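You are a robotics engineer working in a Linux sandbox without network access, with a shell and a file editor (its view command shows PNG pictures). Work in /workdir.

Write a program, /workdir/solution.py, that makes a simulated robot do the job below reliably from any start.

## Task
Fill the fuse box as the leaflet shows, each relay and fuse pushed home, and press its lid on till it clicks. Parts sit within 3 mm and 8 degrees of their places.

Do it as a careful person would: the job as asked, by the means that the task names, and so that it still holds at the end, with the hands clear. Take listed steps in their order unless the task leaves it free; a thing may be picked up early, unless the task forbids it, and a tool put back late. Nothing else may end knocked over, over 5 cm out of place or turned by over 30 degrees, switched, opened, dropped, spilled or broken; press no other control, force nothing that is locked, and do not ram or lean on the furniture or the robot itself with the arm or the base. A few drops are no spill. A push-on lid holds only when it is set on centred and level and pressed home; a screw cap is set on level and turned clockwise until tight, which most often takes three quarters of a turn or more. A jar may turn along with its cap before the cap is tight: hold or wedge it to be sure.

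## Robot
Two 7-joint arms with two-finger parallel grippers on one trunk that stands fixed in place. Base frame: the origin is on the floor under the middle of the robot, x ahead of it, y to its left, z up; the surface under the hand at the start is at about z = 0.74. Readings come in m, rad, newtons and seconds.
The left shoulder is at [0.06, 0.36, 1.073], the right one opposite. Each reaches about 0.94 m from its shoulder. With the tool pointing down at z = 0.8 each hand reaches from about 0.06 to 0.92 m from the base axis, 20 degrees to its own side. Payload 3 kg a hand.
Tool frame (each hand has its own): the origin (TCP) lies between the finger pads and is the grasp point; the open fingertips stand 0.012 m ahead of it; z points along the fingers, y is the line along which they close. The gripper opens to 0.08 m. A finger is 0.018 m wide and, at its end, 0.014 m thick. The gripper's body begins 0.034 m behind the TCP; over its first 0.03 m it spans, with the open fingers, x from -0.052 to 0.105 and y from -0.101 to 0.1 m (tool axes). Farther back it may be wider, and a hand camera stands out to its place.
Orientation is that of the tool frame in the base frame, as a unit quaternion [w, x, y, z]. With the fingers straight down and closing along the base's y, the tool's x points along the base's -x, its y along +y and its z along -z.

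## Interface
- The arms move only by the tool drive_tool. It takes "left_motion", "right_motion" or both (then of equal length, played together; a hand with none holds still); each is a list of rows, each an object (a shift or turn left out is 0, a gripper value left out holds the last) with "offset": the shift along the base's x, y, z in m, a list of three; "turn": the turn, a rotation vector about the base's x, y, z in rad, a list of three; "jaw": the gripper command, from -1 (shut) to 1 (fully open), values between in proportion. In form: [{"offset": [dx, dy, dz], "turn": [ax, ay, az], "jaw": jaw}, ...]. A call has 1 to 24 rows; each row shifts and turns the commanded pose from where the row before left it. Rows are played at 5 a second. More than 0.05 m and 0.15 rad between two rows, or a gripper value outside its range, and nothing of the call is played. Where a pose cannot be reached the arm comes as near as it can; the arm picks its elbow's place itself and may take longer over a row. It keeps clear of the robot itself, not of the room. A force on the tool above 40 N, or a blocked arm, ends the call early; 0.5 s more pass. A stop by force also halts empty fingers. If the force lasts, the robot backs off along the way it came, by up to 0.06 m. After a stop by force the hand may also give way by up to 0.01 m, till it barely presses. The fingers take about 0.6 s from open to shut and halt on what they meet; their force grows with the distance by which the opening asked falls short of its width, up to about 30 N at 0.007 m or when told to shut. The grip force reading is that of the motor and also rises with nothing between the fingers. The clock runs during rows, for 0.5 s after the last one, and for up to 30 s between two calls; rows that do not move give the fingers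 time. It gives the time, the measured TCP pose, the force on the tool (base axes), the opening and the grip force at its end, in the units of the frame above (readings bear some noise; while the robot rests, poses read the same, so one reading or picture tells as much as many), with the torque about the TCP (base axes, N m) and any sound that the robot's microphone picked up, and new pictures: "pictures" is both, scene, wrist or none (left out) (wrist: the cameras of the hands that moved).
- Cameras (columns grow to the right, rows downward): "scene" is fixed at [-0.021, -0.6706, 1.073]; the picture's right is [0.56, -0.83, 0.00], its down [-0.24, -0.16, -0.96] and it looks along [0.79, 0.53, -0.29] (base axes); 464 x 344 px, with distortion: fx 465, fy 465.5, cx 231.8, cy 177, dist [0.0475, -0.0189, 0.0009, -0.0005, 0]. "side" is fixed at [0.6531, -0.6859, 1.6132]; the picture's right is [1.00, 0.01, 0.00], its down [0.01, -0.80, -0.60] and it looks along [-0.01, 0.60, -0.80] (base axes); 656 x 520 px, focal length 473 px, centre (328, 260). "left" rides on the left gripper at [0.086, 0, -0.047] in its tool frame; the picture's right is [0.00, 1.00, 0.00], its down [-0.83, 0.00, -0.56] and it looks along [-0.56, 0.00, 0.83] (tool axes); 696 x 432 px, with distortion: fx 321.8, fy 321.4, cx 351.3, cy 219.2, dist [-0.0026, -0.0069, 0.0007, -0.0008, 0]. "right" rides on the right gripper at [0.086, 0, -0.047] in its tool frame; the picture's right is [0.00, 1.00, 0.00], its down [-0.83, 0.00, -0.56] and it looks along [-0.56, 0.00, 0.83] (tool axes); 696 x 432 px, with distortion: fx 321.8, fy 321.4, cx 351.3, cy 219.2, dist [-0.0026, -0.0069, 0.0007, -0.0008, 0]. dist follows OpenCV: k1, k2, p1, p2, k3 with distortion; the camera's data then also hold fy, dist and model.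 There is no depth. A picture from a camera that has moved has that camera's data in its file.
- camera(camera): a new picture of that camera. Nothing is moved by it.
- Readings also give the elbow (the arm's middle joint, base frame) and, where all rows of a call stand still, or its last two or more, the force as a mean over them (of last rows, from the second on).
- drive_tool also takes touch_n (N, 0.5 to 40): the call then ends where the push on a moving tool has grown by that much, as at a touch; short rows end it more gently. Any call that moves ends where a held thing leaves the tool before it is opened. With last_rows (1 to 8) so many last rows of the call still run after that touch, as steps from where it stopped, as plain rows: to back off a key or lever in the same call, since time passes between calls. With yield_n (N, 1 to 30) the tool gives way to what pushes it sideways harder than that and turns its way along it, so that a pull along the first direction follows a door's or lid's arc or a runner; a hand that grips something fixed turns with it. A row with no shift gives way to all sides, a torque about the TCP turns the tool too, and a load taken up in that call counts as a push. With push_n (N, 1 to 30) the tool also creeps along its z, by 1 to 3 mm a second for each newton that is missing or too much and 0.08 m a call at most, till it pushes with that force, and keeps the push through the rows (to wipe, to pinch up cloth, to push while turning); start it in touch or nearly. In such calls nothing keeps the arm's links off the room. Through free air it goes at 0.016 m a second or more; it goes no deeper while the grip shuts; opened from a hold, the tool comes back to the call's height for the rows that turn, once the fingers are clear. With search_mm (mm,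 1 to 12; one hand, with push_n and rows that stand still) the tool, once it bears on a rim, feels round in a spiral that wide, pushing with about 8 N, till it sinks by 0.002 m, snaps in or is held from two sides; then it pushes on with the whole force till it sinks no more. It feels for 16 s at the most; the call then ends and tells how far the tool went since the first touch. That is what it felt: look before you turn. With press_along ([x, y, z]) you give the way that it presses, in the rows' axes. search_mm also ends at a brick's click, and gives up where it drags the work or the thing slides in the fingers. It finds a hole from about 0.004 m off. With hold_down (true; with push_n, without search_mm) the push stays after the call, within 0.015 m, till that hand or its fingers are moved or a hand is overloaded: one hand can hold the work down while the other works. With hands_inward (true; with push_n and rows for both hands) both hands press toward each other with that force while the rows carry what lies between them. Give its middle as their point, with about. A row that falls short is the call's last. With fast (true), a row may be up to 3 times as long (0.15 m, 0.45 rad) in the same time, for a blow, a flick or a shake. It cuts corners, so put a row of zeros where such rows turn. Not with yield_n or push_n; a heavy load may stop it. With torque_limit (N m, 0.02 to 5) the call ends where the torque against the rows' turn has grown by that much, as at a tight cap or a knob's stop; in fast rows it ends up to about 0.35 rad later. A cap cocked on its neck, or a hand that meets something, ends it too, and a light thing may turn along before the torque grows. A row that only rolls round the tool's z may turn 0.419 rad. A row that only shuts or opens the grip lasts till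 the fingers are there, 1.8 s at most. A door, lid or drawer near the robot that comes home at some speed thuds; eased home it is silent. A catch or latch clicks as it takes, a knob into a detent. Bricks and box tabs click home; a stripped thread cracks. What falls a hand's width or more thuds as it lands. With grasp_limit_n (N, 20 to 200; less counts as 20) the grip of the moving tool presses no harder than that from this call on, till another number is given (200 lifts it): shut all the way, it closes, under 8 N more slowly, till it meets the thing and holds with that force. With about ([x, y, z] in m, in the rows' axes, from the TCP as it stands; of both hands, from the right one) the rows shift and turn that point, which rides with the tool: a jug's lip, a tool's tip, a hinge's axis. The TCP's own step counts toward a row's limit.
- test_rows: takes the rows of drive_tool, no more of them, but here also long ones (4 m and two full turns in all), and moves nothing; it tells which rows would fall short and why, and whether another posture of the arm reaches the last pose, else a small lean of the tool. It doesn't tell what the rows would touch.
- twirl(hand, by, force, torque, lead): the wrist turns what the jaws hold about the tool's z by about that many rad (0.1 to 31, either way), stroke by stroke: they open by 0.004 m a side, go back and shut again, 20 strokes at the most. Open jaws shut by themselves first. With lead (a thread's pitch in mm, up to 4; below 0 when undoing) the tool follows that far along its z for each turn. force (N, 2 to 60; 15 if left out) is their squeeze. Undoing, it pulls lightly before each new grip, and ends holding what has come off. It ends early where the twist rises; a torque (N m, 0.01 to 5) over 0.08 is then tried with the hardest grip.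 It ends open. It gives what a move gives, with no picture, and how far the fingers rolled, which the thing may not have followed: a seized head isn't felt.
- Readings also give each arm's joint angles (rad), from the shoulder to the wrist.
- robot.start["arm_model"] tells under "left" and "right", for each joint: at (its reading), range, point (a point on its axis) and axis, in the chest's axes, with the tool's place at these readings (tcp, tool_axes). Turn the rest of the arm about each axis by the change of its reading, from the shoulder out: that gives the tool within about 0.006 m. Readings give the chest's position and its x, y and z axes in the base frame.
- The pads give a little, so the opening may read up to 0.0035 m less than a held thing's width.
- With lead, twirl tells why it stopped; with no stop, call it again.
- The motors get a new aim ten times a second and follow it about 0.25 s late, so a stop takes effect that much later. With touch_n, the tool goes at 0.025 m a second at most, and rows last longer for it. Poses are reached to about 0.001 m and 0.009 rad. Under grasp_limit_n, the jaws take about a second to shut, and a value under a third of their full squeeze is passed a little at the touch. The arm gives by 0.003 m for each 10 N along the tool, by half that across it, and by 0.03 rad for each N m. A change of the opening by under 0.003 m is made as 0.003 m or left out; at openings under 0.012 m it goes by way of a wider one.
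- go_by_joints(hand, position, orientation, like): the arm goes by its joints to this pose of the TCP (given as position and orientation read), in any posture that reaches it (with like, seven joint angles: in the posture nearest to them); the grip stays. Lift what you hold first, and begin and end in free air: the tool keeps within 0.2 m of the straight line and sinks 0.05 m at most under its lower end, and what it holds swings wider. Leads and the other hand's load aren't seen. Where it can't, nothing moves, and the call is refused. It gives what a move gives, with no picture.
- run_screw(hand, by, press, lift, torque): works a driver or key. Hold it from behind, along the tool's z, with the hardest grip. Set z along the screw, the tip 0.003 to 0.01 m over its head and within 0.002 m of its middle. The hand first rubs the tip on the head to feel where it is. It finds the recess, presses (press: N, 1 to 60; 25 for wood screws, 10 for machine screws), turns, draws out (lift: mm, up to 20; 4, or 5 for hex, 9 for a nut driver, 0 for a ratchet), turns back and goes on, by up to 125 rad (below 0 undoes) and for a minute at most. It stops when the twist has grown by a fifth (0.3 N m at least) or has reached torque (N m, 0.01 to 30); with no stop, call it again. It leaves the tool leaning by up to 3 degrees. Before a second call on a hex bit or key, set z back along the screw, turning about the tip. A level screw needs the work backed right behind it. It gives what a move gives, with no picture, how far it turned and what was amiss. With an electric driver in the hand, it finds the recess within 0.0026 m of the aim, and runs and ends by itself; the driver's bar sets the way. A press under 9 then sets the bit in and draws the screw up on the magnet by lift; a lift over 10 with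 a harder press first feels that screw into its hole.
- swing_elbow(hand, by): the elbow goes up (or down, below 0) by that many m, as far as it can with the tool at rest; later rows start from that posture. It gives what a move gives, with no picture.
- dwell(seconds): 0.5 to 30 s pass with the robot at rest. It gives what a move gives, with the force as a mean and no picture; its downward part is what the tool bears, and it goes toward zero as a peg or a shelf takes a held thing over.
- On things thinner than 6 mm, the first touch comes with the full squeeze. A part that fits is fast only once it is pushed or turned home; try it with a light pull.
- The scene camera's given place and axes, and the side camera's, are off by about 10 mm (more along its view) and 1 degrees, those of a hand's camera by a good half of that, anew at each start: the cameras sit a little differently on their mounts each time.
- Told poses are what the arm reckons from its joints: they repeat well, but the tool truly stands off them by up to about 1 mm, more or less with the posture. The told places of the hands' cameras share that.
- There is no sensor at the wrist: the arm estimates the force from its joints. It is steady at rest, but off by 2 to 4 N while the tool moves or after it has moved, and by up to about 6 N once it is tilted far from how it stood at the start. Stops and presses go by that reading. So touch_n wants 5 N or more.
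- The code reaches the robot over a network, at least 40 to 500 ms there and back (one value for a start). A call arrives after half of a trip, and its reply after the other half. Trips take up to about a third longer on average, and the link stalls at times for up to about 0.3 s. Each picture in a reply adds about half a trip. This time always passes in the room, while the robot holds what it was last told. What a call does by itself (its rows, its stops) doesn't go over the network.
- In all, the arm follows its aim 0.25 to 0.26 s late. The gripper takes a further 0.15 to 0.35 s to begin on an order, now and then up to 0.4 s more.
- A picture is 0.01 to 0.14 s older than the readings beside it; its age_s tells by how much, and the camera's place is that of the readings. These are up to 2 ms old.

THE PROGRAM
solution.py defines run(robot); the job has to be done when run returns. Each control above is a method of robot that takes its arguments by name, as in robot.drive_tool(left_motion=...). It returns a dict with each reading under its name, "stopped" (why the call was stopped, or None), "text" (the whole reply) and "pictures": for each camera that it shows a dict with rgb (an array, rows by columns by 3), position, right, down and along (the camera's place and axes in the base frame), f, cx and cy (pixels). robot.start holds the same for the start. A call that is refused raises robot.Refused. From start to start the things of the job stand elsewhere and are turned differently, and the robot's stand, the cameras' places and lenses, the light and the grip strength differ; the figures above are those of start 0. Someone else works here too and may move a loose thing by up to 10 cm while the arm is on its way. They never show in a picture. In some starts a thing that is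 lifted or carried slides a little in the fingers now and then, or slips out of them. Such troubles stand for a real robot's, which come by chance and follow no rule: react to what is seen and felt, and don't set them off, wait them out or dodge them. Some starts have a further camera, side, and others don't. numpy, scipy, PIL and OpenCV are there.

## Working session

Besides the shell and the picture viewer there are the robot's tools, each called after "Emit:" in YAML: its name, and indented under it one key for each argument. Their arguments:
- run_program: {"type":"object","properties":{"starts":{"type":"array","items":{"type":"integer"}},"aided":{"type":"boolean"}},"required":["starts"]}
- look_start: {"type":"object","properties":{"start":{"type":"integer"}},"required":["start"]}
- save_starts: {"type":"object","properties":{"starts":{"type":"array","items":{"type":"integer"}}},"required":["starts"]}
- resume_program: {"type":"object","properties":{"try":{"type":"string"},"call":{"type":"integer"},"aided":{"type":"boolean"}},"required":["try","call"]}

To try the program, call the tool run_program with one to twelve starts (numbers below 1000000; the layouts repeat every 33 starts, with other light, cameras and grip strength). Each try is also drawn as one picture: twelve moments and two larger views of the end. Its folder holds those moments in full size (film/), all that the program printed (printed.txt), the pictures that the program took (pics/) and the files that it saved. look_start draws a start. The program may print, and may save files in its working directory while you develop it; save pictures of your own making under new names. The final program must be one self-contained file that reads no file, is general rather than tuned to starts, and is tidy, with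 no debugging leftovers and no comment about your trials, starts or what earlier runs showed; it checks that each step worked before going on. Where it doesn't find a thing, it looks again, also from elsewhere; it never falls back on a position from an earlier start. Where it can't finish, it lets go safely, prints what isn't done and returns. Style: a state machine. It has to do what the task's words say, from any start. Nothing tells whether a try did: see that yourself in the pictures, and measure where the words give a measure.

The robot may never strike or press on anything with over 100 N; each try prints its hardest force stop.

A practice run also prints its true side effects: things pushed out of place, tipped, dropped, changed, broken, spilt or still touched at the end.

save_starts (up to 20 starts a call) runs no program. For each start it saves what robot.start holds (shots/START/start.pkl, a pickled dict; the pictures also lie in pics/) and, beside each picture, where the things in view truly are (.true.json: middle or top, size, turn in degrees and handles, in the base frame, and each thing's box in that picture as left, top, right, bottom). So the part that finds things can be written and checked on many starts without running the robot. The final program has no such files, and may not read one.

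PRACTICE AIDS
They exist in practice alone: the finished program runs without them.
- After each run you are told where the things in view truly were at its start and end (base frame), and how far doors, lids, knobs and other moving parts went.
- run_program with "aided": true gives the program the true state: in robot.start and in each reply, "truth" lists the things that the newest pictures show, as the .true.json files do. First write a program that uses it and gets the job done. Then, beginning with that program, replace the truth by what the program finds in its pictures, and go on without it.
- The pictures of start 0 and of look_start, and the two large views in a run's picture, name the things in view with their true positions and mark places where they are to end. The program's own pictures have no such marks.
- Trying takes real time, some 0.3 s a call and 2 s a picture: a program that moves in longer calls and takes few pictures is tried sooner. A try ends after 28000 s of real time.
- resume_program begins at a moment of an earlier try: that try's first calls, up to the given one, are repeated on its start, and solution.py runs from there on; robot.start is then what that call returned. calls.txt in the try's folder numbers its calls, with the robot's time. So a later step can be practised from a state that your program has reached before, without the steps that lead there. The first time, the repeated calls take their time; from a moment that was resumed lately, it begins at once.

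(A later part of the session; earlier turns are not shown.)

```bash
cd /workdir && grep -n -B9 -m2 '^DRAG' runs/028_start123/log.txt | cut -c1-260; grep -n -B12 -m1 '^PRESS' runs/028_start115/log.txt | cut -c1-250 | head -5;  grep -n -B14 -m1 '== PRESS_PART' runs/028_start115/log.txt | cut -c1-250
```

```text
35-      #47 r 8 t108 [650.3 -251.9 828.1] F [-1.300 0.400 0.400] w0.0 q [0.2, 0.5, 0.0, 2.0, -0.0, 0.6, 0.2]  
36-seen 0.83 [-0.271 -0.568 -0.201] [-6.3 6.0 -0.582] [0.650 -0.252 0.748]
37-== DRAG 107.9 black square relay (socket at 44, 81 mm)
38-      #49 r 1 t111 [651.1 -250.9 813.1] F [-1.300 -0.100 0.100] w0.0 q [0.2, 0.6, 0.0, 2.0, -0.0, 0.6, 0.2]  
39-      #50 r 2 t112 [650.7 -251.0 795.1] F [-2.1 -1.200 0.500] w0.0 q [0.2, 0.6, 0.0, 2.0, -0.0, 0.5, 0.2]  
40-      #51 r 1 t113 [649.9 -251.4 793.1] F [-1.000 -0.800 0.200] w0.0 q [0.2, 0.6, 0.0, 2.0, -0.0, 0.5, 0.2]  
41-      #52 r 12 t116 [649.4 -250.9 767.6] F [-0.900 1.9 1.400] w0.0 q [0.2, 0.7, 0.0, 2.0, -0.0, 0.5, 0.2] stopped in row 11 (right hand): the force on the tool changed by as much as was asked; the commanded pose now lies on the row's line, as far along as t
42-descend [-0.632 -0.046 1.288] stopped in row 11 (right hand): the force on the tool changed by as much as was asked; the commanded pose now lies on the row's line, as far along as the tool got
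43-      #53 r 24 t118 [650.7 -250.9 768.6] F [0.0 -1.100 0.400] w0.0 q [0.2, 0.7, 0.0, 2.0, -0.0, 0.5, 0.2] stopped in row 7 (right hand): the force on the tool passed its limit at 40 N (the readings are from after the stop); the commanded pose is now the mea
44:DRAG car True [95.0 0.0] [1.000 -0.0] 20
--
53-      #61 r 7 t134 [654.0 -251.1 826.7] F [-0.600 -1.7 0.600] w0.0 q [0.1, 0.5, 0.1, 2.0, -0.1, 0.6, 0.2]  
54-seen 0.79 [-0.335 0.100 -1.377] [0.036 2.0 0.808] [0.653 -0.251 0.749]
55-== DRAG 133.7 black square relay (socket at 44, 81 mm)
56-      #63 r 1 t136 [653.7 -251.0 810.9] F [0.100 0.600 1.100] w0.0 q [0.1, 0.6, 0.1, 2.0, -0.1, 0.6, 0.2]  
57-      #64 r 2 t138 [653.9 -251.1 793.1] F [-0.800 0.600 1.7] w0.0 q [0.1, 0.6, 0.0, 2.0, -0.1, 0.5, 0.2]  
58-      #65 r 1 t139 [653.2 -250.1 793.0] F [-0.800 0.200 1.100] w0.0 q [0.1, 0.6, 0.0, 2.0, -0.1, 0.5, 0.2]  
59-      #66 r 12 t142 [653.5 -250.6 767.4] F [0.0 -1.200 1.400] w0.0 q [0.1, 0.7, 0.0, 2.0, -0.1, 0.5, 0.2] stopped in row 12 (right hand): the force on the tool changed by as much as was asked; the commanded pose now lies on the row's line, as far along as t
60-descend [0.472 0.023 0.792] stopped in row 12 (right hand): the force on the tool changed by as much as was asked; the commanded pose now lies on the row's line, as far along as the tool got
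61-      #67 r 24 t144 [656.1 -249.8 767.3] F [-1.000 -0.300 -0.700] w2.2 q [0.1, 0.7, 0.0, 2.0, -0.1, 0.5, 0.2] stopped in row 8 (right hand): the force on the tool passed its limit at 40 N (the readings are from after the stop); the commanded pose is now the
62:DRAG car True [95.0 0.0] [2.0 1.000] 20
437-      #352 r 11 t704 [634.5 65.1 833.9] F [1.6 -0.200 0.100] w0.0 q [1.0, 0.9, -0.5, 1.5, 0.4, 0.9, -1.2] stopped in row 10 (right hand): the force on the tool changed by as much as was asked; the commanded pose now lies on the row's line, as far
438-descend [-0.217 -0.627 6.1] stopped in row 10 (right hand): the force on the tool changed by as much as was asked; the commanded pose now lies on the row's line, as far along as the tool got
439-      #353 r 2 t705 [634.6 65.2 833.9] F [0.500 -0.600 3.4] w0.0 q [1.0, 0.9, -0.4, 1.5, 0.4, 0.9, -1.2]  
440-      #354 r 2 t706 [634.6 65.2 833.8] F [-1.7 -2.4 9.3] w0.0 q [1.0, 0.9, -0.4, 1.5, 0.4, 0.9, -1.2]  
441-      #355 r 2 t707 [634.6 65.3 833.7] F [-2.7 -3.4 12.7] w0.0 q [1.0, 0.9, -0.4, 1.5, 0.4, 0.9, -1.2]  
419-      #336 r 2 t683 [635.9 67.4 824.3] F [-5.5 -4.5 13.1] w22.1 q [1.0, 0.9, -0.4, 1.4, 0.5, 0.9, -1.2]  
420-      #337 r 2 t684 [635.9 67.4 824.3] F [-7.4 -6.0 18.5] w22.1 q [1.0, 0.9, -0.4, 1.4, 0.5, 0.9, -1.2]  
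421-      #338 r 2 t685 [636.0 67.4 824.3] F [-8.4 -7.0 22.3] w22.1 q [1.0, 0.9, -0.4, 1.4, 0.5, 0.9, -1.2]  
422-      #339 r 2 t686 [636.1 67.5 824.2] F [-11.0 -8.9 27.7] w22.1 q [1.0, 0.9, -0.4, 1.4, 0.5, 0.9, -1.2]  
423-      #340 r 2 t688 [636.3 67.6 824.0] F [-12.4 -10.0 31.3] w22.1 q [1.0, 0.9, -0.4, 1.4, 0.5, 0.9, -1.2]  
424-      #341 r 2 t689 [636.6 67.6 823.7] F [-4.3 -2.9 2.3] w22.1 q [1.0, 0.9, -0.4, 1.4, 0.5, 0.9, -1.2] stopped in row 2 (right hand): the force on the tool passed its limit at 40 N (the readings are from after the stop); the commanded pose is now
425-      #342 r 1 t690 [636.6 67.5 823.7] F [-4.6 -3.1 3.3] w22.1 q [1.0, 0.9, -0.4, 1.4, 0.5, 0.9, -1.2]  
426-IN brown narrow relay (socket at 0, 66 mm) right False [-0.117 0.122 15.0] [1.9 3.1 2.7] [-4.6 -3.1 3.3] 17.0
427-      #343 r 1 t691 [636.6 67.5 823.7] F [-4.6 -3.0 3.2] w22.1 q [1.0, 0.9, -0.4, 1.4, 0.5, 0.9, -1.2]  
428-      #344 r 1 t692 [636.6 67.5 823.7] F [-3.0 -1.400 -2.4] w22.1 q [1.0, 0.9, -0.4, 1.4, 0.5, 0.9, -1.2]  
429-      #345 r 1 t693 [636.4 67.3 824.4] F [-2.3 -0.800 -9.9] w22.1 q [1.0, 0.9, -0.4, 1.4, 0.5, 0.9, -1.2]  
430-      #346 r 1 t694 [636.5 68.1 823.7] F [-7.2 -3.4 -0.600] w22.1 q [1.0, 0.9, -0.4, 1.4, 0.5, 0.9, -1.2]  
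431-      #347 r 1 t696 [636.8 68.0 824.1] F [0.0 -0.800 0.800] w27.2 q [1.0, 0.9, -0.4, 1.4, 0.5, 0.9, -1.2]  
432-      #348 r 2 t697 [637.0 68.0 883.2] F [0.700 0.300 -1.200] w27.2 q [1.0, 0.8, -0.5, 1.5, 0.4, 1.0, -1.1]  
433:== PRESS_PART 697.3 brown narrow relay (socket at 0, 66 mm)
```

Emit:
run_program:
  starts: [124,125,126,127,128,129,130,131,132,133,134,135]

```text
start 124: the program ran to its end; ended at 2170 s after 1049 calls; force stops 0; side effects: none; picture: runs/029_start124/film.png
truly, at the start (base frame, m): square relay middle [0.505, 0.152, 0.754], turned 3.0 degrees; square relay middle [0.795, 0.162, 0.754], turned 72.0 degrees; square relay middle [0.515, 0.233, 0.754], turned -82.0 degrees; square relay middle [0.79, 0.029, 0.754], turned 78.0 degrees; narrow relay middle [0.606, 0.098, 0.752], turned -90.0 degrees; narrow relay middle [0.604, 0.394, 0.748], turned -130.0 degrees; narrow relay middle [0.73, 0.158, 0.748], turned 77.0 degrees; cartridge fuse middle [0.678, -0.43, 0.746], turned -120.0 degrees; cartridge fuse middle [0.76, -0.058, 0.746], turned 129.0 degrees; cartridge fuse middle [0.503, -0.18, 0.746], turned 148.0 degrees; cartridge fuse middle [0.569, -0.222, 0.746], turned -87.0 degrees; cartridge fuse middle [0.48, -0.359, 0.746], turned -21.0 degrees; maxi fuse middle [0.537, -0.287, 0.744], turned 137.0 degrees; maxi fuse middle [0.8, -0.047, 0.744], turned -58.0 degrees; maxi fuse middle [0.767, -0.154, 0.744], turned -69.0 degrees; maxi fuse middle [0.627, -0.404, 0.747], turned -90.0 degrees
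truly, at the end (base frame, m): square relay middle [0.679, -0.077, 0.798], turned -180.0 degrees; square relay middle [0.678, -0.023, 0.798], turned 180.0 degrees; square relay middle [0.679, 0.031, 0.798], turned 180.0 degrees; square relay middle [0.678, -0.131, 0.798], turned -180.0 degrees; narrow relay middle [0.634, -0.013, 0.798], turned 0.0 degrees; narrow relay middle [0.635, 0.016, 0.798], turned 180.0 degrees; narrow relay middle [0.634, 0.045, 0.798], turned 0.0 degrees; cartridge fuse middle [0.634, -0.046, 0.795], turned 180.0 degrees; cartridge fuse middle [0.634, -0.146, 0.796], turned -180.0 degrees; cartridge fuse middle [0.634, -0.096, 0.795], turned 0.0 degrees; cartridge fuse middle [0.634, -0.121, 0.795], turned 180.0 degrees; cartridge fuse middle [0.634, -0.071, 0.795], turned 180.0 degrees; maxi fuse middle [0.59, 0.04, 0.794], turned -180.0 degrees; maxi fuse middle [0.59, 0.004, 0.794], turned -180.0 degrees; maxi fuse middle [0.59, -0.104, 0.794], turned 0.0 degrees; maxi fuse middle [0.59, -0.068, 0.794], turned -180.0 degrees
All parts are pushed home and the lid is on.
seated 18 snaps 19 clock 2169.5 real 2122 DRAG car True [0.0 20.0] [0.0 19.0] 20; INT PUT_DOWN 374 slip; INT INSERT 540 slip; UNSEEN 694; DRAG max True [-35.0 -20.0] [-32.0 -18.0] 26; INT PICK 883 slip; FOUND 892 False [('green', 'max', 0.64, [444, -188, 752], [0.0, 0.0, -1.0])]; LID True [-0.200 -0.100 0.300]

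start 125: the program ran to its end; ended at 2124 s after 1157 calls; force stops 1, the hardest at 40 N; side effects: none; picture: runs/029_start125/film.png
truly, at the start (base frame, m): square relay middle [0.446, 0.306, 0.754], turned 18.0 degrees; square relay middle [0.826, 0.268, 0.754], turned -167.0 degrees; square relay middle [0.765, 0.299, 0.754], turned 104.0 degrees; square relay middle [0.463, 0.159, 0.754], turned -24.0 degrees; narrow relay middle [0.829, 0.147, 0.748], turned 14.0 degrees; narrow relay middle [0.742, 0.438, 0.748], turned -94.0 degrees; narrow relay middle [0.528, 0.286, 0.748], turned 176.0 degrees; cartridge fuse middle [0.836, 0.059, 0.746], turned 68.0 degrees; cartridge fuse middle [0.801, -0.026, 0.746], turned -83.0 degrees; cartridge fuse middle [0.777, 0.135, 0.746], turned 123.0 degrees; cartridge fuse middle [0.755, 0.013, 0.746], turned -79.0 degrees; cartridge fuse middle [0.498, 0.101, 0.746], turned 90.0 degrees; maxi fuse middle [0.706, -0.257, 0.748], turned -22.0 degrees; maxi fuse middle [0.473, -0.16, 0.744], turned -119.0 degrees; maxi fuse middle [0.589, -0.301, 0.744], turned -59.0 degrees; maxi fuse middle [0.678, -0.31, 0.744], turned 155.0 degrees
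truly, at the end (base frame, m): square relay middle [0.679, 0.073, 0.798], turned 180.0 degrees; square relay middle [0.679, 0.019, 0.798], turned 0.0 degrees; square relay middle [0.679, 0.181, 0.798], turned -180.0 degrees; square relay middle [0.679, 0.127, 0.798], turned -180.0 degrees; narrow relay middle [0.635, 0.136, 0.798], turned 180.0 degrees; narrow relay middle [0.635, 0.166, 0.798], turned 0.0 degrees; narrow relay middle [0.635, 0.194, 0.798], turned -180.0 degrees; cartridge fuse middle [0.635, 0.104, 0.796], turned 180.0 degrees; cartridge fuse middle [0.635, 0.004, 0.795], turned 180.0 degrees; cartridge fuse middle [0.635, 0.054, 0.795], turned 180.0 degrees; cartridge fuse middle [0.635, 0.029, 0.795], turned 180.0 degrees; cartridge fuse middle [0.635, 0.079, 0.796], turned 180.0 degrees; maxi fuse middle [0.591, 0.19, 0.794], turned -180.0 degrees; maxi fuse middle [0.591, 0.153, 0.794], turned -180.0 degrees; maxi fuse middle [0.591, 0.118, 0.794], turned -180.0 degrees; maxi fuse middle [0.591, 0.081, 0.794], turned -180.0 degrees
All parts are pushed home and the lid is on.
seated 18 snaps 19 clock 2123.4 real 2031 INT INSERT 190 slip; EMPTY 240; INT HAND_OVER 308 slip; FOUND 317 False [('brown', 'nar', 0.8, [695, 333, 765], [-0.0, 1.0, 0.0])]; INT HAND_OVER 409 slip; INT HAND_OVER 453 slip; DRAG car True [14.0 14.0] [13.0 12.0] 20; UNSEEN 1036; INT INSERT 1064 slip; LID True [-0.800 -0.600 0.300]

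start 126: the program ran to its end; ended at 1591 s after 888 calls; force stops 0; side effects: none; picture: runs/029_start126/film.png
truly, at the start (base frame, m): square relay middle [0.398, 0.228, 0.754], turned -146.0 degrees; square relay middle [0.695, 0.089, 0.754], turned 110.0 degrees; square relay middle [0.497, 0.06, 0.758], turned 64.0 degrees; square relay middle [0.427, 0.003, 0.754], turned -153.0 degrees; narrow relay middle [0.709, 0.229, 0.748], turned -90.0 degrees; narrow relay middle [0.422, 0.293, 0.748], turned 159.0 degrees; narrow relay middle [0.624, 0.346, 0.748], turned 159.0 degrees; cartridge fuse middle [0.489, -0.271, 0.746], turned -19.0 degrees; cartridge fuse middle [0.566, -0.519, 0.746], turned 91.0 degrees; cartridge fuse middle [0.728, -0.028, 0.746], turned -20.0 degrees; cartridge fuse middle [0.4, -0.281, 0.746], turned -54.0 degrees; cartridge fuse middle [0.706, -0.311, 0.746], turned 45.0 degrees; maxi fuse middle [0.392, -0.189, 0.744], turned 90.0 degrees; maxi fuse middle [0.457, -0.465, 0.744], turned -162.0 degrees; maxi fuse middle [0.692, -0.498, 0.744], turned 25.0 degrees; maxi fuse middle [0.72, -0.134, 0.744], turned 163.0 degrees
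truly, at the end (base frame, m): square relay middle [0.63, -0.019, 0.798], turned 180.0 degrees; square relay middle [0.629, -0.181, 0.798], turned -180.0 degrees; square relay middle [0.63, -0.127, 0.798], turned 180.0 degrees; square relay middle [0.63, -0.073, 0.798], turned 180.0 degrees; narrow relay middle [0.586, -0.005, 0.798], turned 0.0 degrees; narrow relay middle [0.586, -0.034, 0.798], turned 0.0 degrees; narrow relay middle [0.586, -0.063, 0.798], turned -180.0 degrees; cartridge fuse middle [0.585, -0.171, 0.795], turned -180.0 degrees; cartridge fuse middle [0.585, -0.121, 0.795], turned -180.0 degrees; cartridge fuse middle [0.586, -0.146, 0.796], turned 180.0 degrees; cartridge fuse middle [0.586, -0.096, 0.795], turned -180.0 degrees; cartridge fuse middle [0.585, -0.196, 0.795], turned 180.0 degrees; maxi fuse middle [0.542, -0.01, 0.794], turned 180.0 degrees; maxi fuse middle [0.542, -0.046, 0.794], turned 180.0 degrees; maxi fuse middle [0.541, -0.154, 0.794], turned 180.0 degrees; maxi fuse middle [0.541, -0.118, 0.794], turned 180.0 degrees
All parts are pushed home and the lid is on.
seated 18 snaps 19 clock 1591.4 real 1485 EMPTY 310; LID True [0.200 0.100 -2.2]

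start 127: the program ran to its end; ended at 1997 s after 1034 calls; force stops 0; side effects: none; picture: runs/029_start127/film.png
truly, at the start (base frame, m): square relay middle [0.645, 0.425, 0.754], turned -19.0 degrees; square relay middle [0.634, 0.156, 0.761], turned 91.0 degrees; square relay middle [0.785, 0.149, 0.754], turned -136.0 degrees; square relay middle [0.558, 0.231, 0.754], turned -152.0 degrees; narrow relay middle [0.539, 0.151, 0.75], turned 178.0 degrees; narrow relay middle [0.795, 0.265, 0.748], turned -30.0 degrees; narrow relay middle [0.534, 0.357, 0.748], turned 77.0 degrees; cartridge fuse middle [0.516, -0.226, 0.746], turned 58.0 degrees; cartridge fuse middle [0.548, -0.172, 0.746], turned -141.0 degrees; cartridge fuse middle [0.758, -0.163, 0.746], turned 131.0 degrees; cartridge fuse middle [0.731, -0.247, 0.746], turned 94.0 degrees; cartridge fuse middle [0.7, -0.399, 0.746], turned 120.0 degrees; maxi fuse middle [0.577, -0.356, 0.747], turned -138.0 degrees; maxi fuse middle [0.495, -0.046, 0.744], turned 26.0 degrees; maxi fuse middle [0.793, 0.012, 0.744], turned 63.0 degrees; maxi fuse middle [0.793, -0.066, 0.744], turned -59.0 degrees
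truly, at the end (base frame, m): square relay middle [0.679, -0.027, 0.798], turned -180.0 degrees; square relay middle [0.679, -0.081, 0.798], turned -180.0 degrees; square relay middle [0.679, 0.081, 0.798], turned 180.0 degrees; square relay middle [0.679, 0.027, 0.798], turned 180.0 degrees; narrow relay middle [0.635, 0.037, 0.798], turned 180.0 degrees; narrow relay middle [0.635, 0.066, 0.798], turned 0.0 degrees; narrow relay middle [0.635, 0.095, 0.798], turned 0.0 degrees; cartridge fuse middle [0.635, 0.004, 0.796], turned -180.0 degrees; cartridge fuse middle [0.635, -0.021, 0.796], turned -180.0 degrees; cartridge fuse middle [0.635, -0.046, 0.796], turned -179.0 degrees; cartridge fuse middle [0.635, -0.071, 0.795], turned -180.0 degrees; cartridge fuse middle [0.635, -0.096, 0.795], turned -180.0 degrees; maxi fuse middle [0.591, 0.09, 0.794], turned -180.0 degrees; maxi fuse middle [0.591, 0.054, 0.794], turned -180.0 degrees; maxi fuse middle [0.591, -0.054, 0.794], turned -180.0 degrees; maxi fuse middle [0.591, -0.018, 0.794], turned -180.0 degrees
All parts are pushed home and the lid is on.
seated 18 snaps 19 clock 1996.8 real 1820 INT INSERT 472 slip; FOUND 482 False [('yellow', 'car', 0.88, [546, -9, 767], [0.0, 0.0, 1.0])]; INT HAND_OVER 872 slip; INT PUT_DOWN 894 short; STUCK 900; REFUSED it found no way there; nothing moved; REFUSED it found no way there; nothing moved; FOUND 916 False []; INT SEARCH 917 short; STUCK 917; LID True [-0.300 0.100 -1.400]

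start 128: the program ran to its end; ended at 1829 s after 986 calls; force stops 0; side effects: none; picture: runs/029_start128/film.png
truly, at the start (base frame, m): square relay middle [0.47, 0.209, 0.754], turned -177.0 degrees; square relay middle [0.41, 0.378, 0.754], turned -57.0 degrees; square relay middle [0.74, 0.391, 0.754], turned 84.0 degrees; square relay middle [0.711, 0.09, 0.754], turned -62.0 degrees; narrow relay middle [0.682, 0.252, 0.748], turned 35.0 degrees; narrow relay middle [0.395, 0.046, 0.748], turned -23.0 degrees; narrow relay middle [0.746, 0.331, 0.748], turned -24.0 degrees; cartridge fuse middle [0.742, -0.022, 0.746], turned 45.0 degrees; cartridge fuse middle [0.501, -0.264, 0.746], turned -121.0 degrees; cartridge fuse middle [0.462, -0.337, 0.746], turned 156.0 degrees; cartridge fuse middle [0.403, -0.13, 0.746], turned -117.0 degrees; cartridge fuse middle [0.576, -0.308, 0.748], turned -80.0 degrees; maxi fuse middle [0.814, -0.105, 0.744], turned -117.0 degrees; maxi fuse middle [0.428, -0.203, 0.744], turned -124.0 degrees; maxi fuse middle [0.449, 0.084, 0.744], turned -166.0 degrees; maxi fuse middle [0.423, -0.043, 0.744], turned -151.0 degrees
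truly, at the end (base frame, m): square relay middle [0.629, 0.13, 0.798], turned 180.0 degrees; square relay middle [0.629, -0.032, 0.798], turned 180.0 degrees; square relay middle [0.629, 0.022, 0.798], turned -180.0 degrees; square relay middle [0.629, 0.076, 0.798], turned 180.0 degrees; narrow relay middle [0.585, 0.086, 0.798], turned 0.0 degrees; narrow relay middle [0.585, 0.115, 0.798], turned 0.0 degrees; narrow relay middle [0.585, 0.144, 0.798], turned 0.0 degrees; cartridge fuse middle [0.585, -0.022, 0.795], turned 180.0 degrees; cartridge fuse middle [0.585, 0.028, 0.796], turned -180.0 degrees; cartridge fuse middle [0.585, 0.003, 0.796], turned 180.0 degrees; cartridge fuse middle [0.585, 0.053, 0.796], turned 180.0 degrees; cartridge fuse middle [0.585, -0.047, 0.795], turned 180.0 degrees; maxi fuse middle [0.54, 0.139, 0.794], turned -180.0 degrees; maxi fuse middle [0.541, 0.103, 0.794], turned -180.0 degrees; maxi fuse middle [0.541, 0.067, 0.794], turned -180.0 degrees; maxi fuse middle [0.541, 0.031, 0.794], turned 0.0 degrees
All parts are pushed home and the lid is on.
seated 18 snaps 19 clock 1828.8 real 1648 EMPTY 209; INT PICK 244 slip; INT HAND_OVER 402 slip; INT HAND_OVER 759 slip; INT INSERT 897 slip; LID True [0.0 0.300 -1.9]

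start 129: the program ran to its end; ended at 1508 s after 825 calls; force stops 0; side effects: none; picture: runs/029_start129/film.png
truly, at the start (base frame, m): square relay middle [0.742, 0.119, 0.754], turned 43.0 degrees; square relay middle [0.42, -0.012, 0.754], turned -69.0 degrees; square relay middle [0.726, 0.008, 0.754], turned -173.0 degrees; square relay middle [0.713, -0.207, 0.754], turned -97.0 degrees; narrow relay middle [0.704, 0.23, 0.748], turned -19.0 degrees; narrow relay middle [0.35, 0.065, 0.748], turned 68.0 degrees; narrow relay middle [0.652, 0.276, 0.748], turned -98.0 degrees; cartridge fuse middle [0.389, -0.372, 0.746], turned 148.0 degrees; cartridge fuse middle [0.469, -0.214, 0.746], turned 5.0 degrees; cartridge fuse middle [0.472, -0.084, 0.747], turned 172.0 degrees; cartridge fuse middle [0.613, -0.536, 0.746], turned -130.0 degrees; cartridge fuse middle [0.629, -0.462, 0.746], turned -11.0 degrees; maxi fuse middle [0.37, -0.232, 0.744], turned -58.0 degrees; maxi fuse middle [0.692, -0.298, 0.744], turned 84.0 degrees; maxi fuse middle [0.396, -0.135, 0.744], turned -132.0 degrees; maxi fuse middle [0.625, -0.255, 0.749], turned 90.0 degrees
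truly, at the end (base frame, m): square relay middle [0.629, -0.127, 0.798], turned 180.0 degrees; square relay middle [0.629, -0.074, 0.798], turned -179.0 degrees; square relay middle [0.629, -0.02, 0.798], turned 180.0 degrees; square relay middle [0.629, -0.182, 0.798], turned -180.0 degrees; narrow relay middle [0.585, -0.006, 0.798], turned 0.0 degrees; narrow relay middle [0.585, -0.035, 0.798], turned 0.0 degrees; narrow relay middle [0.585, -0.064, 0.798], turned 0.0 degrees; cartridge fuse middle [0.584, -0.097, 0.796], turned 180.0 degrees; cartridge fuse middle [0.585, -0.122, 0.796], turned -180.0 degrees; cartridge fuse middle [0.585, -0.147, 0.796], turned -180.0 degrees; cartridge fuse middle [0.585, -0.172, 0.795], turned 0.0 degrees; cartridge fuse middle [0.585, -0.197, 0.795], turned -180.0 degrees; maxi fuse middle [0.541, -0.011, 0.794], turned 180.0 degrees; maxi fuse middle [0.541, -0.047, 0.794], turned 180.0 degrees; maxi fuse middle [0.541, -0.155, 0.794], turned 180.0 degrees; maxi fuse middle [0.541, -0.119, 0.794], turned 0.0 degrees
All parts are pushed home and the lid is on.
seated 18 snaps 19 clock 1507.5 real 1420 EMPTY 442; INT HAND_OVER 457 slip; LID True [-0.500 0.200 -1.7]

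start 130: the program ran to its end; ended at 1827 s after 900 calls; force stops 0; side effects: none; picture: runs/029_start130/film.png
truly, at the start (base frame, m): square relay middle [0.745, 0.264, 0.754], turned -120.0 degrees; square relay middle [0.536, 0.351, 0.754], turned 39.0 degrees; square relay middle [0.423, 0.185, 0.754], turned -31.0 degrees; square relay middle [0.645, 0.104, 0.757], turned -81.0 degrees; narrow relay middle [0.397, 0.12, 0.748], turned 73.0 degrees; narrow relay middle [0.561, 0.101, 0.753], turned 33.0 degrees; narrow relay middle [0.749, 0.113, 0.748], turned 39.0 degrees; cartridge fuse middle [0.775, -0.11, 0.746], turned 77.0 degrees; cartridge fuse middle [0.715, -0.185, 0.746], turned -60.0 degrees; cartridge fuse middle [0.677, -0.324, 0.746], turned 68.0 degrees; cartridge fuse middle [0.693, -0.101, 0.746], turned 27.0 degrees; cartridge fuse middle [0.54, -0.454, 0.746], turned 71.0 degrees; maxi fuse middle [0.422, -0.153, 0.744], turned 100.0 degrees; maxi fuse middle [0.678, -0.372, 0.744], turned 91.0 degrees; maxi fuse middle [0.449, -0.381, 0.744], turned 136.0 degrees; maxi fuse middle [0.725, 0.04, 0.744], turned 163.0 degrees
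truly, at the end (base frame, m): square relay middle [0.628, -0.077, 0.798], turned 90.0 degrees; square relay middle [0.628, -0.023, 0.798], turned 180.0 degrees; square relay middle [0.628, 0.031, 0.798], turned -180.0 degrees; square relay middle [0.628, -0.131, 0.798], turned 180.0 degrees; narrow relay middle [0.584, 0.045, 0.798], turned 0.0 degrees; narrow relay middle [0.584, 0.016, 0.798], turned 0.0 degrees; narrow relay middle [0.584, -0.013, 0.798], turned 0.0 degrees; cartridge fuse middle [0.584, -0.121, 0.796], turned -180.0 degrees; cartridge fuse middle [0.584, -0.071, 0.796], turned 180.0 degrees; cartridge fuse middle [0.584, -0.096, 0.796], turned 180.0 degrees; cartridge fuse middle [0.584, -0.046, 0.796], turned -180.0 degrees; cartridge fuse middle [0.584, -0.146, 0.795], turned -180.0 degrees; maxi fuse middle [0.54, 0.04, 0.794], turned 180.0 degrees; maxi fuse middle [0.54, 0.004, 0.794], turned 180.0 degrees; maxi fuse middle [0.54, -0.032, 0.794], turned 180.0 degrees; maxi fuse middle [0.54, -0.068, 0.794], turned 180.0 degrees
All parts are pushed home and the lid is on.
seated 18 snaps 19 clock 1826.6 real 1647 DRAG max True [20.0 0.0] [20.0 0.0] 20; INT PUT_DOWN 172 slip; LID True [-0.200 0.300 -0.800]

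start 131: the program ran to its end; ended at 1621 s after 931 calls; force stops 0; side effects: none; picture: runs/029_start131/film.png
truly, at the start (base frame, m): square relay middle [0.705, 0.21, 0.754], turned 115.0 degrees; square relay middle [0.445, 0.079, 0.754], turned -37.0 degrees; square relay middle [0.745, 0.102, 0.754], turned 100.0 degrees; square relay middle [0.73, 0.379, 0.754], turned 113.0 degrees; narrow relay middle [0.455, 0.291, 0.748], turned -20.0 degrees; narrow relay middle [0.451, 0.167, 0.748], turned -13.0 degrees; narrow relay middle [0.751, 0.272, 0.748], turned 21.0 degrees; cartridge fuse middle [0.411, -0.261, 0.746], turned -50.0 degrees; cartridge fuse middle [0.715, -0.188, 0.746], turned -80.0 degrees; cartridge fuse middle [0.575, -0.307, 0.748], turned -116.0 degrees; cartridge fuse middle [0.784, -0.169, 0.746], turned -134.0 degrees; cartridge fuse middle [0.584, -0.105, 0.748], turned 80.0 degrees; maxi fuse middle [0.731, -0.106, 0.744], turned 55.0 degrees; maxi fuse middle [0.73, -0.003, 0.744], turned -131.0 degrees; maxi fuse middle [0.509, -0.339, 0.744], turned 64.0 degrees; maxi fuse middle [0.5, -0.169, 0.744], turned -118.0 degrees
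truly, at the end (base frame, m): square relay middle [0.629, 0.131, 0.798], turned -180.0 degrees; square relay middle [0.629, -0.031, 0.798], turned 180.0 degrees; square relay middle [0.629, 0.023, 0.798], turned -180.0 degrees; square relay middle [0.629, 0.077, 0.798], turned 180.0 degrees; narrow relay middle [0.585, 0.145, 0.798], turned 0.0 degrees; narrow relay middle [0.585, 0.116, 0.798], turned 0.0 degrees; narrow relay middle [0.585, 0.087, 0.798], turned 0.0 degrees; cartridge fuse middle [0.585, 0.054, 0.796], turned 180.0 degrees; cartridge fuse middle [0.585, 0.029, 0.796], turned -180.0 degrees; cartridge fuse middle [0.585, 0.004, 0.795], turned 0.0 degrees; cartridge fuse middle [0.585, -0.021, 0.795], turned 180.0 degrees; cartridge fuse middle [0.585, -0.046, 0.796], turned -180.0 degrees; maxi fuse middle [0.541, 0.14, 0.794], turned 180.0 degrees; maxi fuse middle [0.541, 0.104, 0.794], turned 180.0 degrees; maxi fuse middle [0.541, 0.068, 0.794], turned 180.0 degrees; maxi fuse middle [0.541, 0.032, 0.794], turned 180.0 degrees
All parts are pushed home and the lid is on.
seated 18 snaps 19 clock 1621.1 real 1522 DRAG max False [-40.0 0.0] [0.0 0.0] 25; DRAG car True [-17.0 -10.0] [-16.0 -9.0] 20; INT INSERT 455 slip; INT PICK 745 slip; INT PUT_DOWN 795 slip; LID True [0.900 0.800 -2.0]

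start 132: the program ran to its end; ended at 1847 s after 905 calls; force stops 1, the hardest at 40 N; side effects: none; picture: runs/029_start132/film.png
truly, at the start (base frame, m): square relay middle [0.673, 0.345, 0.754], turned -75.0 degrees; square relay middle [0.764, -0.128, 0.754], turned -171.0 degrees; square relay middle [0.738, 0.312, 0.754], turned 68.0 degrees; square relay middle [0.785, 0.008, 0.754], turned -113.0 degrees; narrow relay middle [0.786, 0.143, 0.748], turned -112.0 degrees; narrow relay middle [0.492, -0.003, 0.748], turned 152.0 degrees; narrow relay middle [0.696, 0.102, 0.752], turned -165.0 degrees; cartridge fuse middle [0.438, -0.225, 0.746], turned -131.0 degrees; cartridge fuse middle [0.503, -0.127, 0.746], turned 102.0 degrees; cartridge fuse middle [0.507, -0.22, 0.746], turned 65.0 degrees; cartridge fuse middle [0.756, -0.386, 0.746], turned -73.0 degrees; cartridge fuse middle [0.547, -0.311, 0.746], turned -68.0 degrees; maxi fuse middle [0.731, -0.466, 0.744], turned -91.0 degrees; maxi fuse middle [0.781, -0.2, 0.744], turned -99.0 degrees; maxi fuse middle [0.624, -0.205, 0.747], turned 90.0 degrees; maxi fuse middle [0.658, -0.46, 0.744], turned 88.0 degrees
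truly, at the end (base frame, m): square relay middle [0.679, -0.077, 0.798], turned -180.0 degrees; square relay middle [0.679, -0.023, 0.798], turned -179.0 degrees; square relay middle [0.679, 0.031, 0.798], turned -179.0 degrees; square relay middle [0.679, -0.131, 0.798], turned -180.0 degrees; narrow relay middle [0.635, 0.045, 0.798], turned 0.0 degrees; narrow relay middle [0.635, 0.016, 0.798], turned -180.0 degrees; narrow relay middle [0.635, -0.013, 0.798], turned -180.0 degrees; cartridge fuse middle [0.635, -0.047, 0.796], turned -180.0 degrees; cartridge fuse middle [0.635, -0.146, 0.796], turned -180.0 degrees; cartridge fuse middle [0.635, -0.096, 0.796], turned 180.0 degrees; cartridge fuse middle [0.635, -0.121, 0.795], turned -180.0 degrees; cartridge fuse middle [0.635, -0.071, 0.795], turned -180.0 degrees; maxi fuse middle [0.591, 0.039, 0.794], turned -180.0 degrees; maxi fuse middle [0.591, 0.003, 0.794], turned -180.0 degrees; maxi fuse middle [0.591, -0.105, 0.795], turned -180.0 degrees; maxi fuse middle [0.591, -0.069, 0.794], turned -180.0 degrees
All parts are pushed home and the lid is on.
seated 18 snaps 19 clock 1846.5 real 1683 DRAG max True [20.0 0.0] [19.0 -0.0] 20; DRAG None True [-90.0 -6.0] [-89.0 -6.0] 20; LID True [0.100 -0.500 -1.9]

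start 133: the program ran to its end; ended at 1902 s after 984 calls; force stops 0; side effects: none; picture: runs/029_start133/film.png
truly, at the start (base frame, m): square relay middle [0.815, 0.24, 0.754], turned 169.0 degrees; square relay middle [0.753, 0.209, 0.754], turned -60.0 degrees; square relay middle [0.597, 0.249, 0.758], turned -90.0 degrees; square relay middle [0.787, 0.42, 0.754], turned 101.0 degrees; narrow relay middle [0.432, 0.163, 0.748], turned 133.0 degrees; narrow relay middle [0.705, 0.454, 0.75], turned 66.0 degrees; narrow relay middle [0.814, 0.317, 0.748], turned -157.0 degrees; cartridge fuse middle [0.784, 0.036, 0.746], turned -14.0 degrees; cartridge fuse middle [0.514, 0.056, 0.746], turned 115.0 degrees; cartridge fuse middle [0.772, 0.1, 0.746], turned -119.0 degrees; cartridge fuse middle [0.609, -0.053, 0.747], turned -112.0 degrees; cartridge fuse middle [0.497, 0.125, 0.746], turned -119.0 degrees; maxi fuse middle [0.749, -0.149, 0.744], turned 42.0 degrees; maxi fuse middle [0.609, -0.254, 0.746], turned -90.0 degrees; maxi fuse middle [0.42, 0.0, 0.744], turned -23.0 degrees; maxi fuse middle [0.661, -0.049, 0.749], turned 80.0 degrees
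truly, at the end (base frame, m): square relay middle [0.679, 0.073, 0.798], turned 180.0 degrees; square relay middle [0.679, 0.019, 0.798], turned -180.0 degrees; square relay middle [0.679, 0.181, 0.798], turned -180.0 degrees; square relay middle [0.679, 0.127, 0.798], turned -180.0 degrees; narrow relay middle [0.635, 0.195, 0.798], turned -180.0 degrees; narrow relay middle [0.635, 0.166, 0.798], turned 0.0 degrees; narrow relay middle [0.635, 0.137, 0.798], turned -179.0 degrees; cartridge fuse middle [0.635, 0.104, 0.796], turned 180.0 degrees; cartridge fuse middle [0.635, 0.079, 0.795], turned -180.0 degrees; cartridge fuse middle [0.635, 0.054, 0.796], turned -180.0 degrees; cartridge fuse middle [0.635, 0.029, 0.795], turned -180.0 degrees; cartridge fuse middle [0.635, 0.004, 0.796], turned -180.0 degrees; maxi fuse middle [0.591, 0.19, 0.794], turned -180.0 degrees; maxi fuse middle [0.591, 0.154, 0.794], turned -180.0 degrees; maxi fuse middle [0.591, 0.118, 0.794], turned -180.0 degrees; maxi fuse middle [0.591, 0.082, 0.794], turned 0.0 degrees
All parts are pushed home and the lid is on.
seated 18 snaps 19 clock 1902.0 real 1708 DRAG car True [-61.0 -32.0] [-63.0 -33.0] 21; DRAG None True [-90.0 -43.0] [-90.0 -43.0] 22; DRAG None True [-37.0 -33.0] [-38.0 -32.0] 21; LID True [0.100 -0.600 -0.700]

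start 134: the program ran to its end; ended at 1881 s after 915 calls; force stops 0; side effects: none; picture: runs/029_start134/film.png
truly, at the start (base frame, m): square relay middle [0.445, 0.206, 0.754], turned 0.0 degrees; square relay middle [0.808, -0.125, 0.754], turned -129.0 degrees; square relay middle [0.806, 0.185, 0.754], turned 91.0 degrees; square relay middle [0.476, -0.022, 0.754], turned 21.0 degrees; narrow relay middle [0.608, 0.105, 0.753], turned -23.0 degrees; narrow relay middle [0.444, 0.109, 0.748], turned -21.0 degrees; narrow relay middle [0.618, 0.371, 0.748], turned -114.0 degrees; cartridge fuse middle [0.432, -0.13, 0.746], turned 70.0 degrees; cartridge fuse middle [0.465, -0.3, 0.746], turned 180.0 degrees; cartridge fuse middle [0.38, -0.287, 0.746], turned 179.0 degrees; cartridge fuse middle [0.758, -0.065, 0.746], turned 67.0 degrees; cartridge fuse middle [0.532, -0.105, 0.75], turned 180.0 degrees; maxi fuse middle [0.482, -0.251, 0.744], turned -178.0 degrees; maxi fuse middle [0.637, -0.427, 0.744], turned 44.0 degrees; maxi fuse middle [0.566, -0.402, 0.746], turned -166.0 degrees; maxi fuse middle [0.66, -0.196, 0.749], turned -91.0 degrees
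truly, at the end (base frame, m): square relay middle [0.679, 0.03, 0.798], turned -180.0 degrees; square relay middle [0.679, -0.132, 0.798], turned 180.0 degrees; square relay middle [0.679, -0.078, 0.798], turned 180.0 degrees; square relay middle [0.679, -0.024, 0.798], turned 180.0 degrees; narrow relay middle [0.635, 0.044, 0.798], turned 0.0 degrees; narrow relay middle [0.635, 0.015, 0.798], turned 0.0 degrees; narrow relay middle [0.635, -0.014, 0.798], turned 180.0 degrees; cartridge fuse middle [0.635, -0.047, 0.796], turned 180.0 degrees; cartridge fuse middle [0.635, -0.072, 0.796], turned 0.0 degrees; cartridge fuse middle [0.635, -0.097, 0.796], turned -180.0 degrees; cartridge fuse middle [0.635, -0.122, 0.796], turned 0.0 degrees; cartridge fuse middle [0.635, -0.147, 0.796], turned 180.0 degrees; maxi fuse middle [0.591, 0.039, 0.794], turned 180.0 degrees; maxi fuse middle [0.591, 0.003, 0.794], turned 180.0 degrees; maxi fuse middle [0.591, -0.105, 0.794], turned 180.0 degrees; maxi fuse middle [0.591, -0.069, 0.794], turned 180.0 degrees
All parts are pushed home and the lid is on.
seated 18 snaps 19 clock 1881.1 real 1669 INT HAND_OVER 376 slip; INT INSERT 507 slip; LID True [0.0 -0.500 -2.0]

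start 135: the program ran to its end; ended at 1679 s after 854 calls; force stops 1, the hardest at 40 N; side effects: none; picture: runs/029_start135/film.png
truly, at the start (base frame, m): square relay middle [0.744, 0.076, 0.754], turned 32.0 degrees; square relay middle [0.747, 0.188, 0.754], turned -90.0 degrees; square relay middle [0.512, 0.287, 0.755], turned -127.0 degrees; square relay middle [0.45, -0.013, 0.754], turned -178.0 degrees; narrow relay middle [0.637, 0.101, 0.752], turned -90.0 degrees; narrow relay middle [0.419, 0.352, 0.748], turned 92.0 degrees; narrow relay middle [0.688, 0.292, 0.748], turned -84.0 degrees; cartridge fuse middle [0.445, -0.233, 0.746], turned 20.0 degrees; cartridge fuse middle [0.491, -0.356, 0.746], turned -98.0 degrees; cartridge fuse middle [0.62, -0.435, 0.746], turned -91.0 degrees; cartridge fuse middle [0.765, -0.093, 0.746], turned 56.0 degrees; cartridge fuse middle [0.455, 0.053, 0.746], turned 164.0 degrees; maxi fuse middle [0.749, -0.15, 0.744], turned -58.0 degrees; maxi fuse middle [0.393, -0.147, 0.744], turned 176.0 degrees; maxi fuse middle [0.731, -0.213, 0.744], turned -113.0 degrees; maxi fuse middle [0.388, -0.092, 0.744], turned 162.0 degrees
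truly, at the end (base frame, m): square relay middle [0.629, 0.031, 0.798], turned -180.0 degrees; square relay middle [0.629, -0.131, 0.798], turned -180.0 degrees; square relay middle [0.628, -0.078, 0.798], turned -180.0 degrees; square relay middle [0.629, -0.023, 0.798], turned 180.0 degrees; narrow relay middle [0.584, -0.013, 0.798], turned 0.0 degrees; narrow relay middle [0.584, 0.016, 0.798], turned 0.0 degrees; narrow relay middle [0.585, 0.044, 0.798], turned 0.0 degrees; cartridge fuse middle [0.584, -0.046, 0.796], turned -180.0 degrees; cartridge fuse middle [0.585, -0.071, 0.796], turned 180.0 degrees; cartridge fuse middle [0.584, -0.096, 0.796], turned 180.0 degrees; cartridge fuse middle [0.585, -0.121, 0.795], turned 180.0 degrees; cartridge fuse middle [0.585, -0.146, 0.795], turned -180.0 degrees; maxi fuse middle [0.54, 0.04, 0.794], turned -180.0 degrees; maxi fuse middle [0.54, 0.004, 0.794], turned -180.0 degrees; maxi fuse middle [0.541, -0.104, 0.794], turned -180.0 degrees; maxi fuse middle [0.54, -0.068, 0.794], turned -180.0 degrees
All parts are pushed home and the lid is on.
seated 18 snaps 19 clock 1678.9 real 1558 EMPTY 333; LID True [-0.900 -1.000 -2.3]
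```

```bash
cd /workdir && awk '/INT HAND_OVER 872/{f=1} f{print; n++} n>75{exit}' runs/029_start127/log.txt | cut -c1-175; ls runs/029_start130/pics | tail -12
```

```text
INT HAND_OVER 872 slip
== RECOVER 1736.8 orange maxi fuse (socket at -44, -90 mm)
      #873 r 1 t1738 [452.3 -96.1 818.7] F [-1.200 0.500 -2.2] w0.0 q [0.6, 0.3, -0.0, 2.5, 0.0, 0.4, -1.1]  
      #874 r 1 t1739 [452.3 -96.1 818.7] F [-1.100 0.600 -2.2] w15.1 q [0.6, 0.3, -0.0, 2.5, 0.0, 0.4, -1.1]  
      #875 r 1 t1740 [452.4 -96.1 848.6] F [0.900 -0.200 -1.8] w15.1 q [0.6, 0.2, -0.0, 2.5, 0.0, 0.5, -1.0]  
== SEARCH 1740.2 orange maxi fuse (socket at -44, -90 mm)
      #876 r 13 t1744 [455.0 -97.7 956.1] F [-1.300 1.9 -2.9] w80.0 q [0.7, 0.1, -0.1, 2.3, 0.2, 1.0, 0.4]  
      #878 r 10 t1747 [447.0 -112.4 954.8] F [0.400 -0.700 -2.7] w80.0 q [0.7, -0.0, -0.1, 2.4, -0.1, 0.9, -0.5]  
      #880 r 16 t1752 [428.2 -74.2 952.0] F [-0.600 0.100 -2.8] w80.0 q [0.6, -0.1, -0.0, 2.5, 0.1, 0.7, 1.3]  
FOUND 881 False [('orange', 'max', 0.71, [455, -186, 752], [0.0, 0.0, -1.0])]
== CHOOSE 1751.5 orange maxi fuse (socket at -44, -90 mm)
== APPROACH 1751.5 orange maxi fuse (socket at -44, -90 mm)
      #882 r 24 t1759 [447.2 -158.5 848.5] F [0.900 0.500 -1.000] w20.9 q [0.6, 0.1, -0.1, 2.6, -0.0, 0.4, -1.7]  
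      #883 r 8 t1762 [453.8 -186.1 814.5] F [0.700 0.200 -0.700] w20.9 q [0.3, 0.2, 0.1, 2.6, -0.1, 0.3, -2.8]  
seen 0.72 [-0.006 0.486 0.0] [0.0 0.0 -2.6] [0.455 -0.186 0.752]
== PICK 1761.5 orange maxi fuse (socket at -44, -90 mm)
grasp right False 0.0 0.009000000000000001 0.021 [0.0 -0.0 0.0]
      #885 r 1 t1763 [453.9 -186.1 798.8] F [-1.400 -1.200 -0.700] w20.9 q [0.3, 0.3, 0.1, 2.6, -0.1, 0.3, -2.7]  
      #886 r 2 t1764 [454.2 -185.6 781.2] F [-0.900 0.0 -1.5] w20.9 q [0.3, 0.3, 0.1, 2.6, -0.1, 0.2, -2.7]  
      #887 r 1 t1765 [454.1 -185.7 781.3] F [-0.900 -0.100 -1.6] w20.9 q [0.3, 0.3, 0.1, 2.6, -0.1, 0.2, -2.7]  
      #888 r 1 t1766 [455.2 -187.0 782.3] F [-1.200 1.6 -2.5] w20.9 q [0.3, 0.3, 0.1, 2.6, -0.1, 0.2, -2.7]  
      #889 r 1 t1768 [455.0 -185.6 782.2] F [-1.300 1.300 -2.3] w20.9 q [0.3, 0.3, 0.1, 2.6, -0.1, 0.2, -2.7]  
      #890 r 10 t1770 [455.0 -185.7 755.5] F [-0.300 0.500 0.400] w20.9 q [0.4, 0.4, 0.0, 2.6, -0.1, 0.2, -2.7]  
descend [0.067 0.274 0.469] None
      #891 r 1 t1772 [454.9 -185.8 755.5] F [-0.200 0.600 0.500] w8.4 q [0.4, 0.4, 0.0, 2.6, -0.1, 0.2, -2.7]  
      #892 r 4 t1773 [454.8 -185.6 815.7] F [-0.400 -0.200 -2.3] w8.4 q [0.4, 0.2, 0.1, 2.6, -0.0, 0.3, -2.8]  
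== PUT_DOWN 1773.2 orange maxi fuse (socket at -44, -90 mm)
      #893 r 8 t1778 [439.7 -180.6 820.6] F [-0.300 -3.5 -1.200] w8.4 q [-1.1, 0.8, 1.2, 2.8, -2.9, 0.8, -1.0]  
      #894 r 2 t1779 [439.9 -179.8 818.4] F [-0.500 -3.8 -1.6] w8.4 q [-1.1, 0.8, 1.2, 2.8, -2.9, 0.8, -0.9]  
INT PUT_DOWN 894 short
== RECOVER 1778.7 orange maxi fuse (socket at -44, -90 mm)
      #895 r 1 t1780 [439.9 -180.0 818.4] F [-0.600 -3.9 -1.5] w8.4 q [-1.1, 0.8, 1.2, 2.8, -2.9, 0.8, -0.9]  
      #896 r 1 t1781 [440.0 -180.5 821.3] F [0.300 -2.8 -1.7] w8.4 q [-1.1, 0.8, 1.2, 2.8, -2.9, 0.8, -0.9]  
      #897 r 1 t1782 [440.1 -180.1 823.7] F [-0.300 -2.5 -2.6] w8.4 q [-1.1, 0.8, 1.2, 2.8, -2.8, 0.8, -0.9]  
      #898 r 1 t1783 [439.8 -179.7 826.9] F [0.200 -2.4 -2.3] w8.4 q [-1.1, 0.7, 1.2, 2.8, -2.8, 0.8, -0.9]  
      #899 r 1 t1784 [439.7 -180.1 830.0] F [0.0 -2.3 -3.4] w8.4 q [-1.1, 0.7, 1.2, 2.8, -2.8, 0.8, -0.9]  
      #900 r 1 t1785 [439.7 -179.9 832.9] F [0.200 -2.5 -2.4] w8.4 q [-1.1, 0.7, 1.3, 2.8, -2.8, 0.8, -0.9]  
STUCK 900
      #901 r 4 t1786 [439.9 -179.9 979.3] F [-0.300 -2.0 -2.5] w8.4 q [-1.8, 0.7, 2.0, 2.8, -2.3, 0.5, -1.3]  
REFUSED it found no way there; nothing moved
unwind right [-1.77, 0.679, 2.005, 2.829, -2.299, 0.508, -1.271] [69.9 420.1 -0.720] None
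== PUT_DOWN 1786.3 orange maxi fuse (socket at -44, -90 mm)
WOUND 901
      #902 r 24 t1793 [374.5 -568.7 979.6] F [-0.800 0.500 -1.100] w8.4 q [-2.6, 0.7, 2.1, 2.7, -0.8, 1.1, -0.5]  
      #903 r 2 t1794 [369.4 -601.0 979.6] F [-0.400 1.300 -0.600] w8.4 q [-2.6, 0.8, 2.0, 2.6, -0.8, 1.1, -0.4]  
REFUSED it found no way there; nothing moved
unwind right [-2.646, 0.78, 1.984, 2.628, -0.824, 1.072, -0.393] [-0.648 -0.967 -0.420] None
      #904 r 24 t1800 [424.8 -192.7 878.6] F [0.500 -4.0 -2.2] w8.4 q [-1.8, -0.1, 2.5, 2.9, -2.4, 1.1, -0.1]  
      #905 r 6 t1802 [438.5 -91.1 853.5] F [0.800 -3.2 -4.1] w8.4 q [-1.4, -0.7, 2.3, 2.8, -2.8, 1.6, 0.5]  
      #906 r 1 t1803 [438.0 -90.9 809.2] F [1.100 -1.7 -4.0] w8.4 q [-1.4, -0.9, 2.4, 2.7, -2.6, 1.6, 0.7]  
      #907 r 5 t1805 [438.2 -91.0 794.3] F [0.300 -2.9 -3.5] w8.4 q [-1.3, -1.1, 2.4, 2.7, -2.5, 1.5, 0.7]  
put [0.440 -0.090 0.795] [-1.7 -0.967 -0.439] None
      #908 r 1 t1806 [438.2 -91.2 794.4] F [0.400 -3.0 -3.3] w18.6 q [-1.3, -1.1, 2.4, 2.7, -2.5, 1.5, 0.7]  
      #909 r 2 t1807 [438.3 -91.0 854.5] F [0.700 -1.200 -3.4] w18.6 q [-1.2, -0.9, 2.2, 2.8, -2.7, 1.5, 0.7]  
== SEARCH 1807.4 orange maxi fuse (socket at -44, -90 mm)
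WOUND 909
      #910 r 24 t1812 [398.6 -382.2 924.1] F [-0.500 -0.100 -1.000] w18.6 q [-1.5, -0.8, 1.7, 2.4, -2.9, -0.6, 1.3]  
      #911 r 6 t1813 [397.1 -392.0 925.3] F [-0.400 -0.200 -0.500] w18.6 q [-1.5, -0.8, 1.6, 2.4, -2.8, -0.6, 1.3]  
WOUND 912
      #913 r 13 t1815 [396.6 -395.9 925.3] F [-1.5 -1.100 -0.200] w18.6 q [-1.5, -0.8, 1.6, 2.4, -2.8, -0.6, 1.3]  
WOUND 914
      #915 r 13 t1816 [396.1 -399.6 924.7] F [-0.500 -0.600 -0.700] w18.6 q [-1.6, -0.8, 1.6, 2.4, -2.9, -0.6, 1.3]  
FOUND 916 False []
== CHOOSE 1816.1 orange maxi fuse (socket at -44, -90 mm)
== SEARCH 1816.1 orange maxi fuse (socket at -44, -90 mm)
      #917 r 12 t1818 [394.8 -403.5 924.3] F [-1.400 -1.100 -0.500] w18.6 q [-1.6, -0.8, 1.6, 2.4, -2.9, -0.6, 1.3]  
INT SEARCH 917 short
== RECOVER 1818.2 orange maxi fuse (socket at -44, -90 mm)
STUCK 917
      #918 r 2 t1819 [394.5 -403.4 927.9] F [-2.5 -1.100 0.0] w18.6 q [-1.6, -0.8, 1.6, 2.4, -2.9, -0.6, 1.3]  
unwind right [-0.469, -0.344, -0.194, 2.688, -0.096, 0.791, -0.937] [-0.036 0.458 0.253] None
== CHOOSE 1824.2 orange maxi fuse (socket at -44, -90 mm)
== SEARCH 1824.2 orange maxi fuse (socket at -44, -90 mm)
      #919 l 1 t1826 [370.2 599.9 980.1] F [3.1 2.0 0.600] w80.0 q [-0.4, -0.3, -0.2, 2.7, -0.1, 0.8, -0.9]  
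      #920 l 6 t1828 [472.3 369.1 1054.6] F [2.4 1.300 1.400] w80.0 q [-0.2, -0.3, 0.2, 2.4, 0.0, 1.1, -0.3]  
      #922 l 13 t1832 [581.7 372.3 1006.4] F [0.500 -0.500 2.0] w80.0 q [-0.1, -0.0, 0.2, 2.3, -0.7, 0.9, -1.3]  
924_right.json
924_right.png
933_right.json
933_right.png
935_right.json
935_right.png
937_right.json
937_right.png
939_right.json
939_right.png
949_right.json
949_right.png
```

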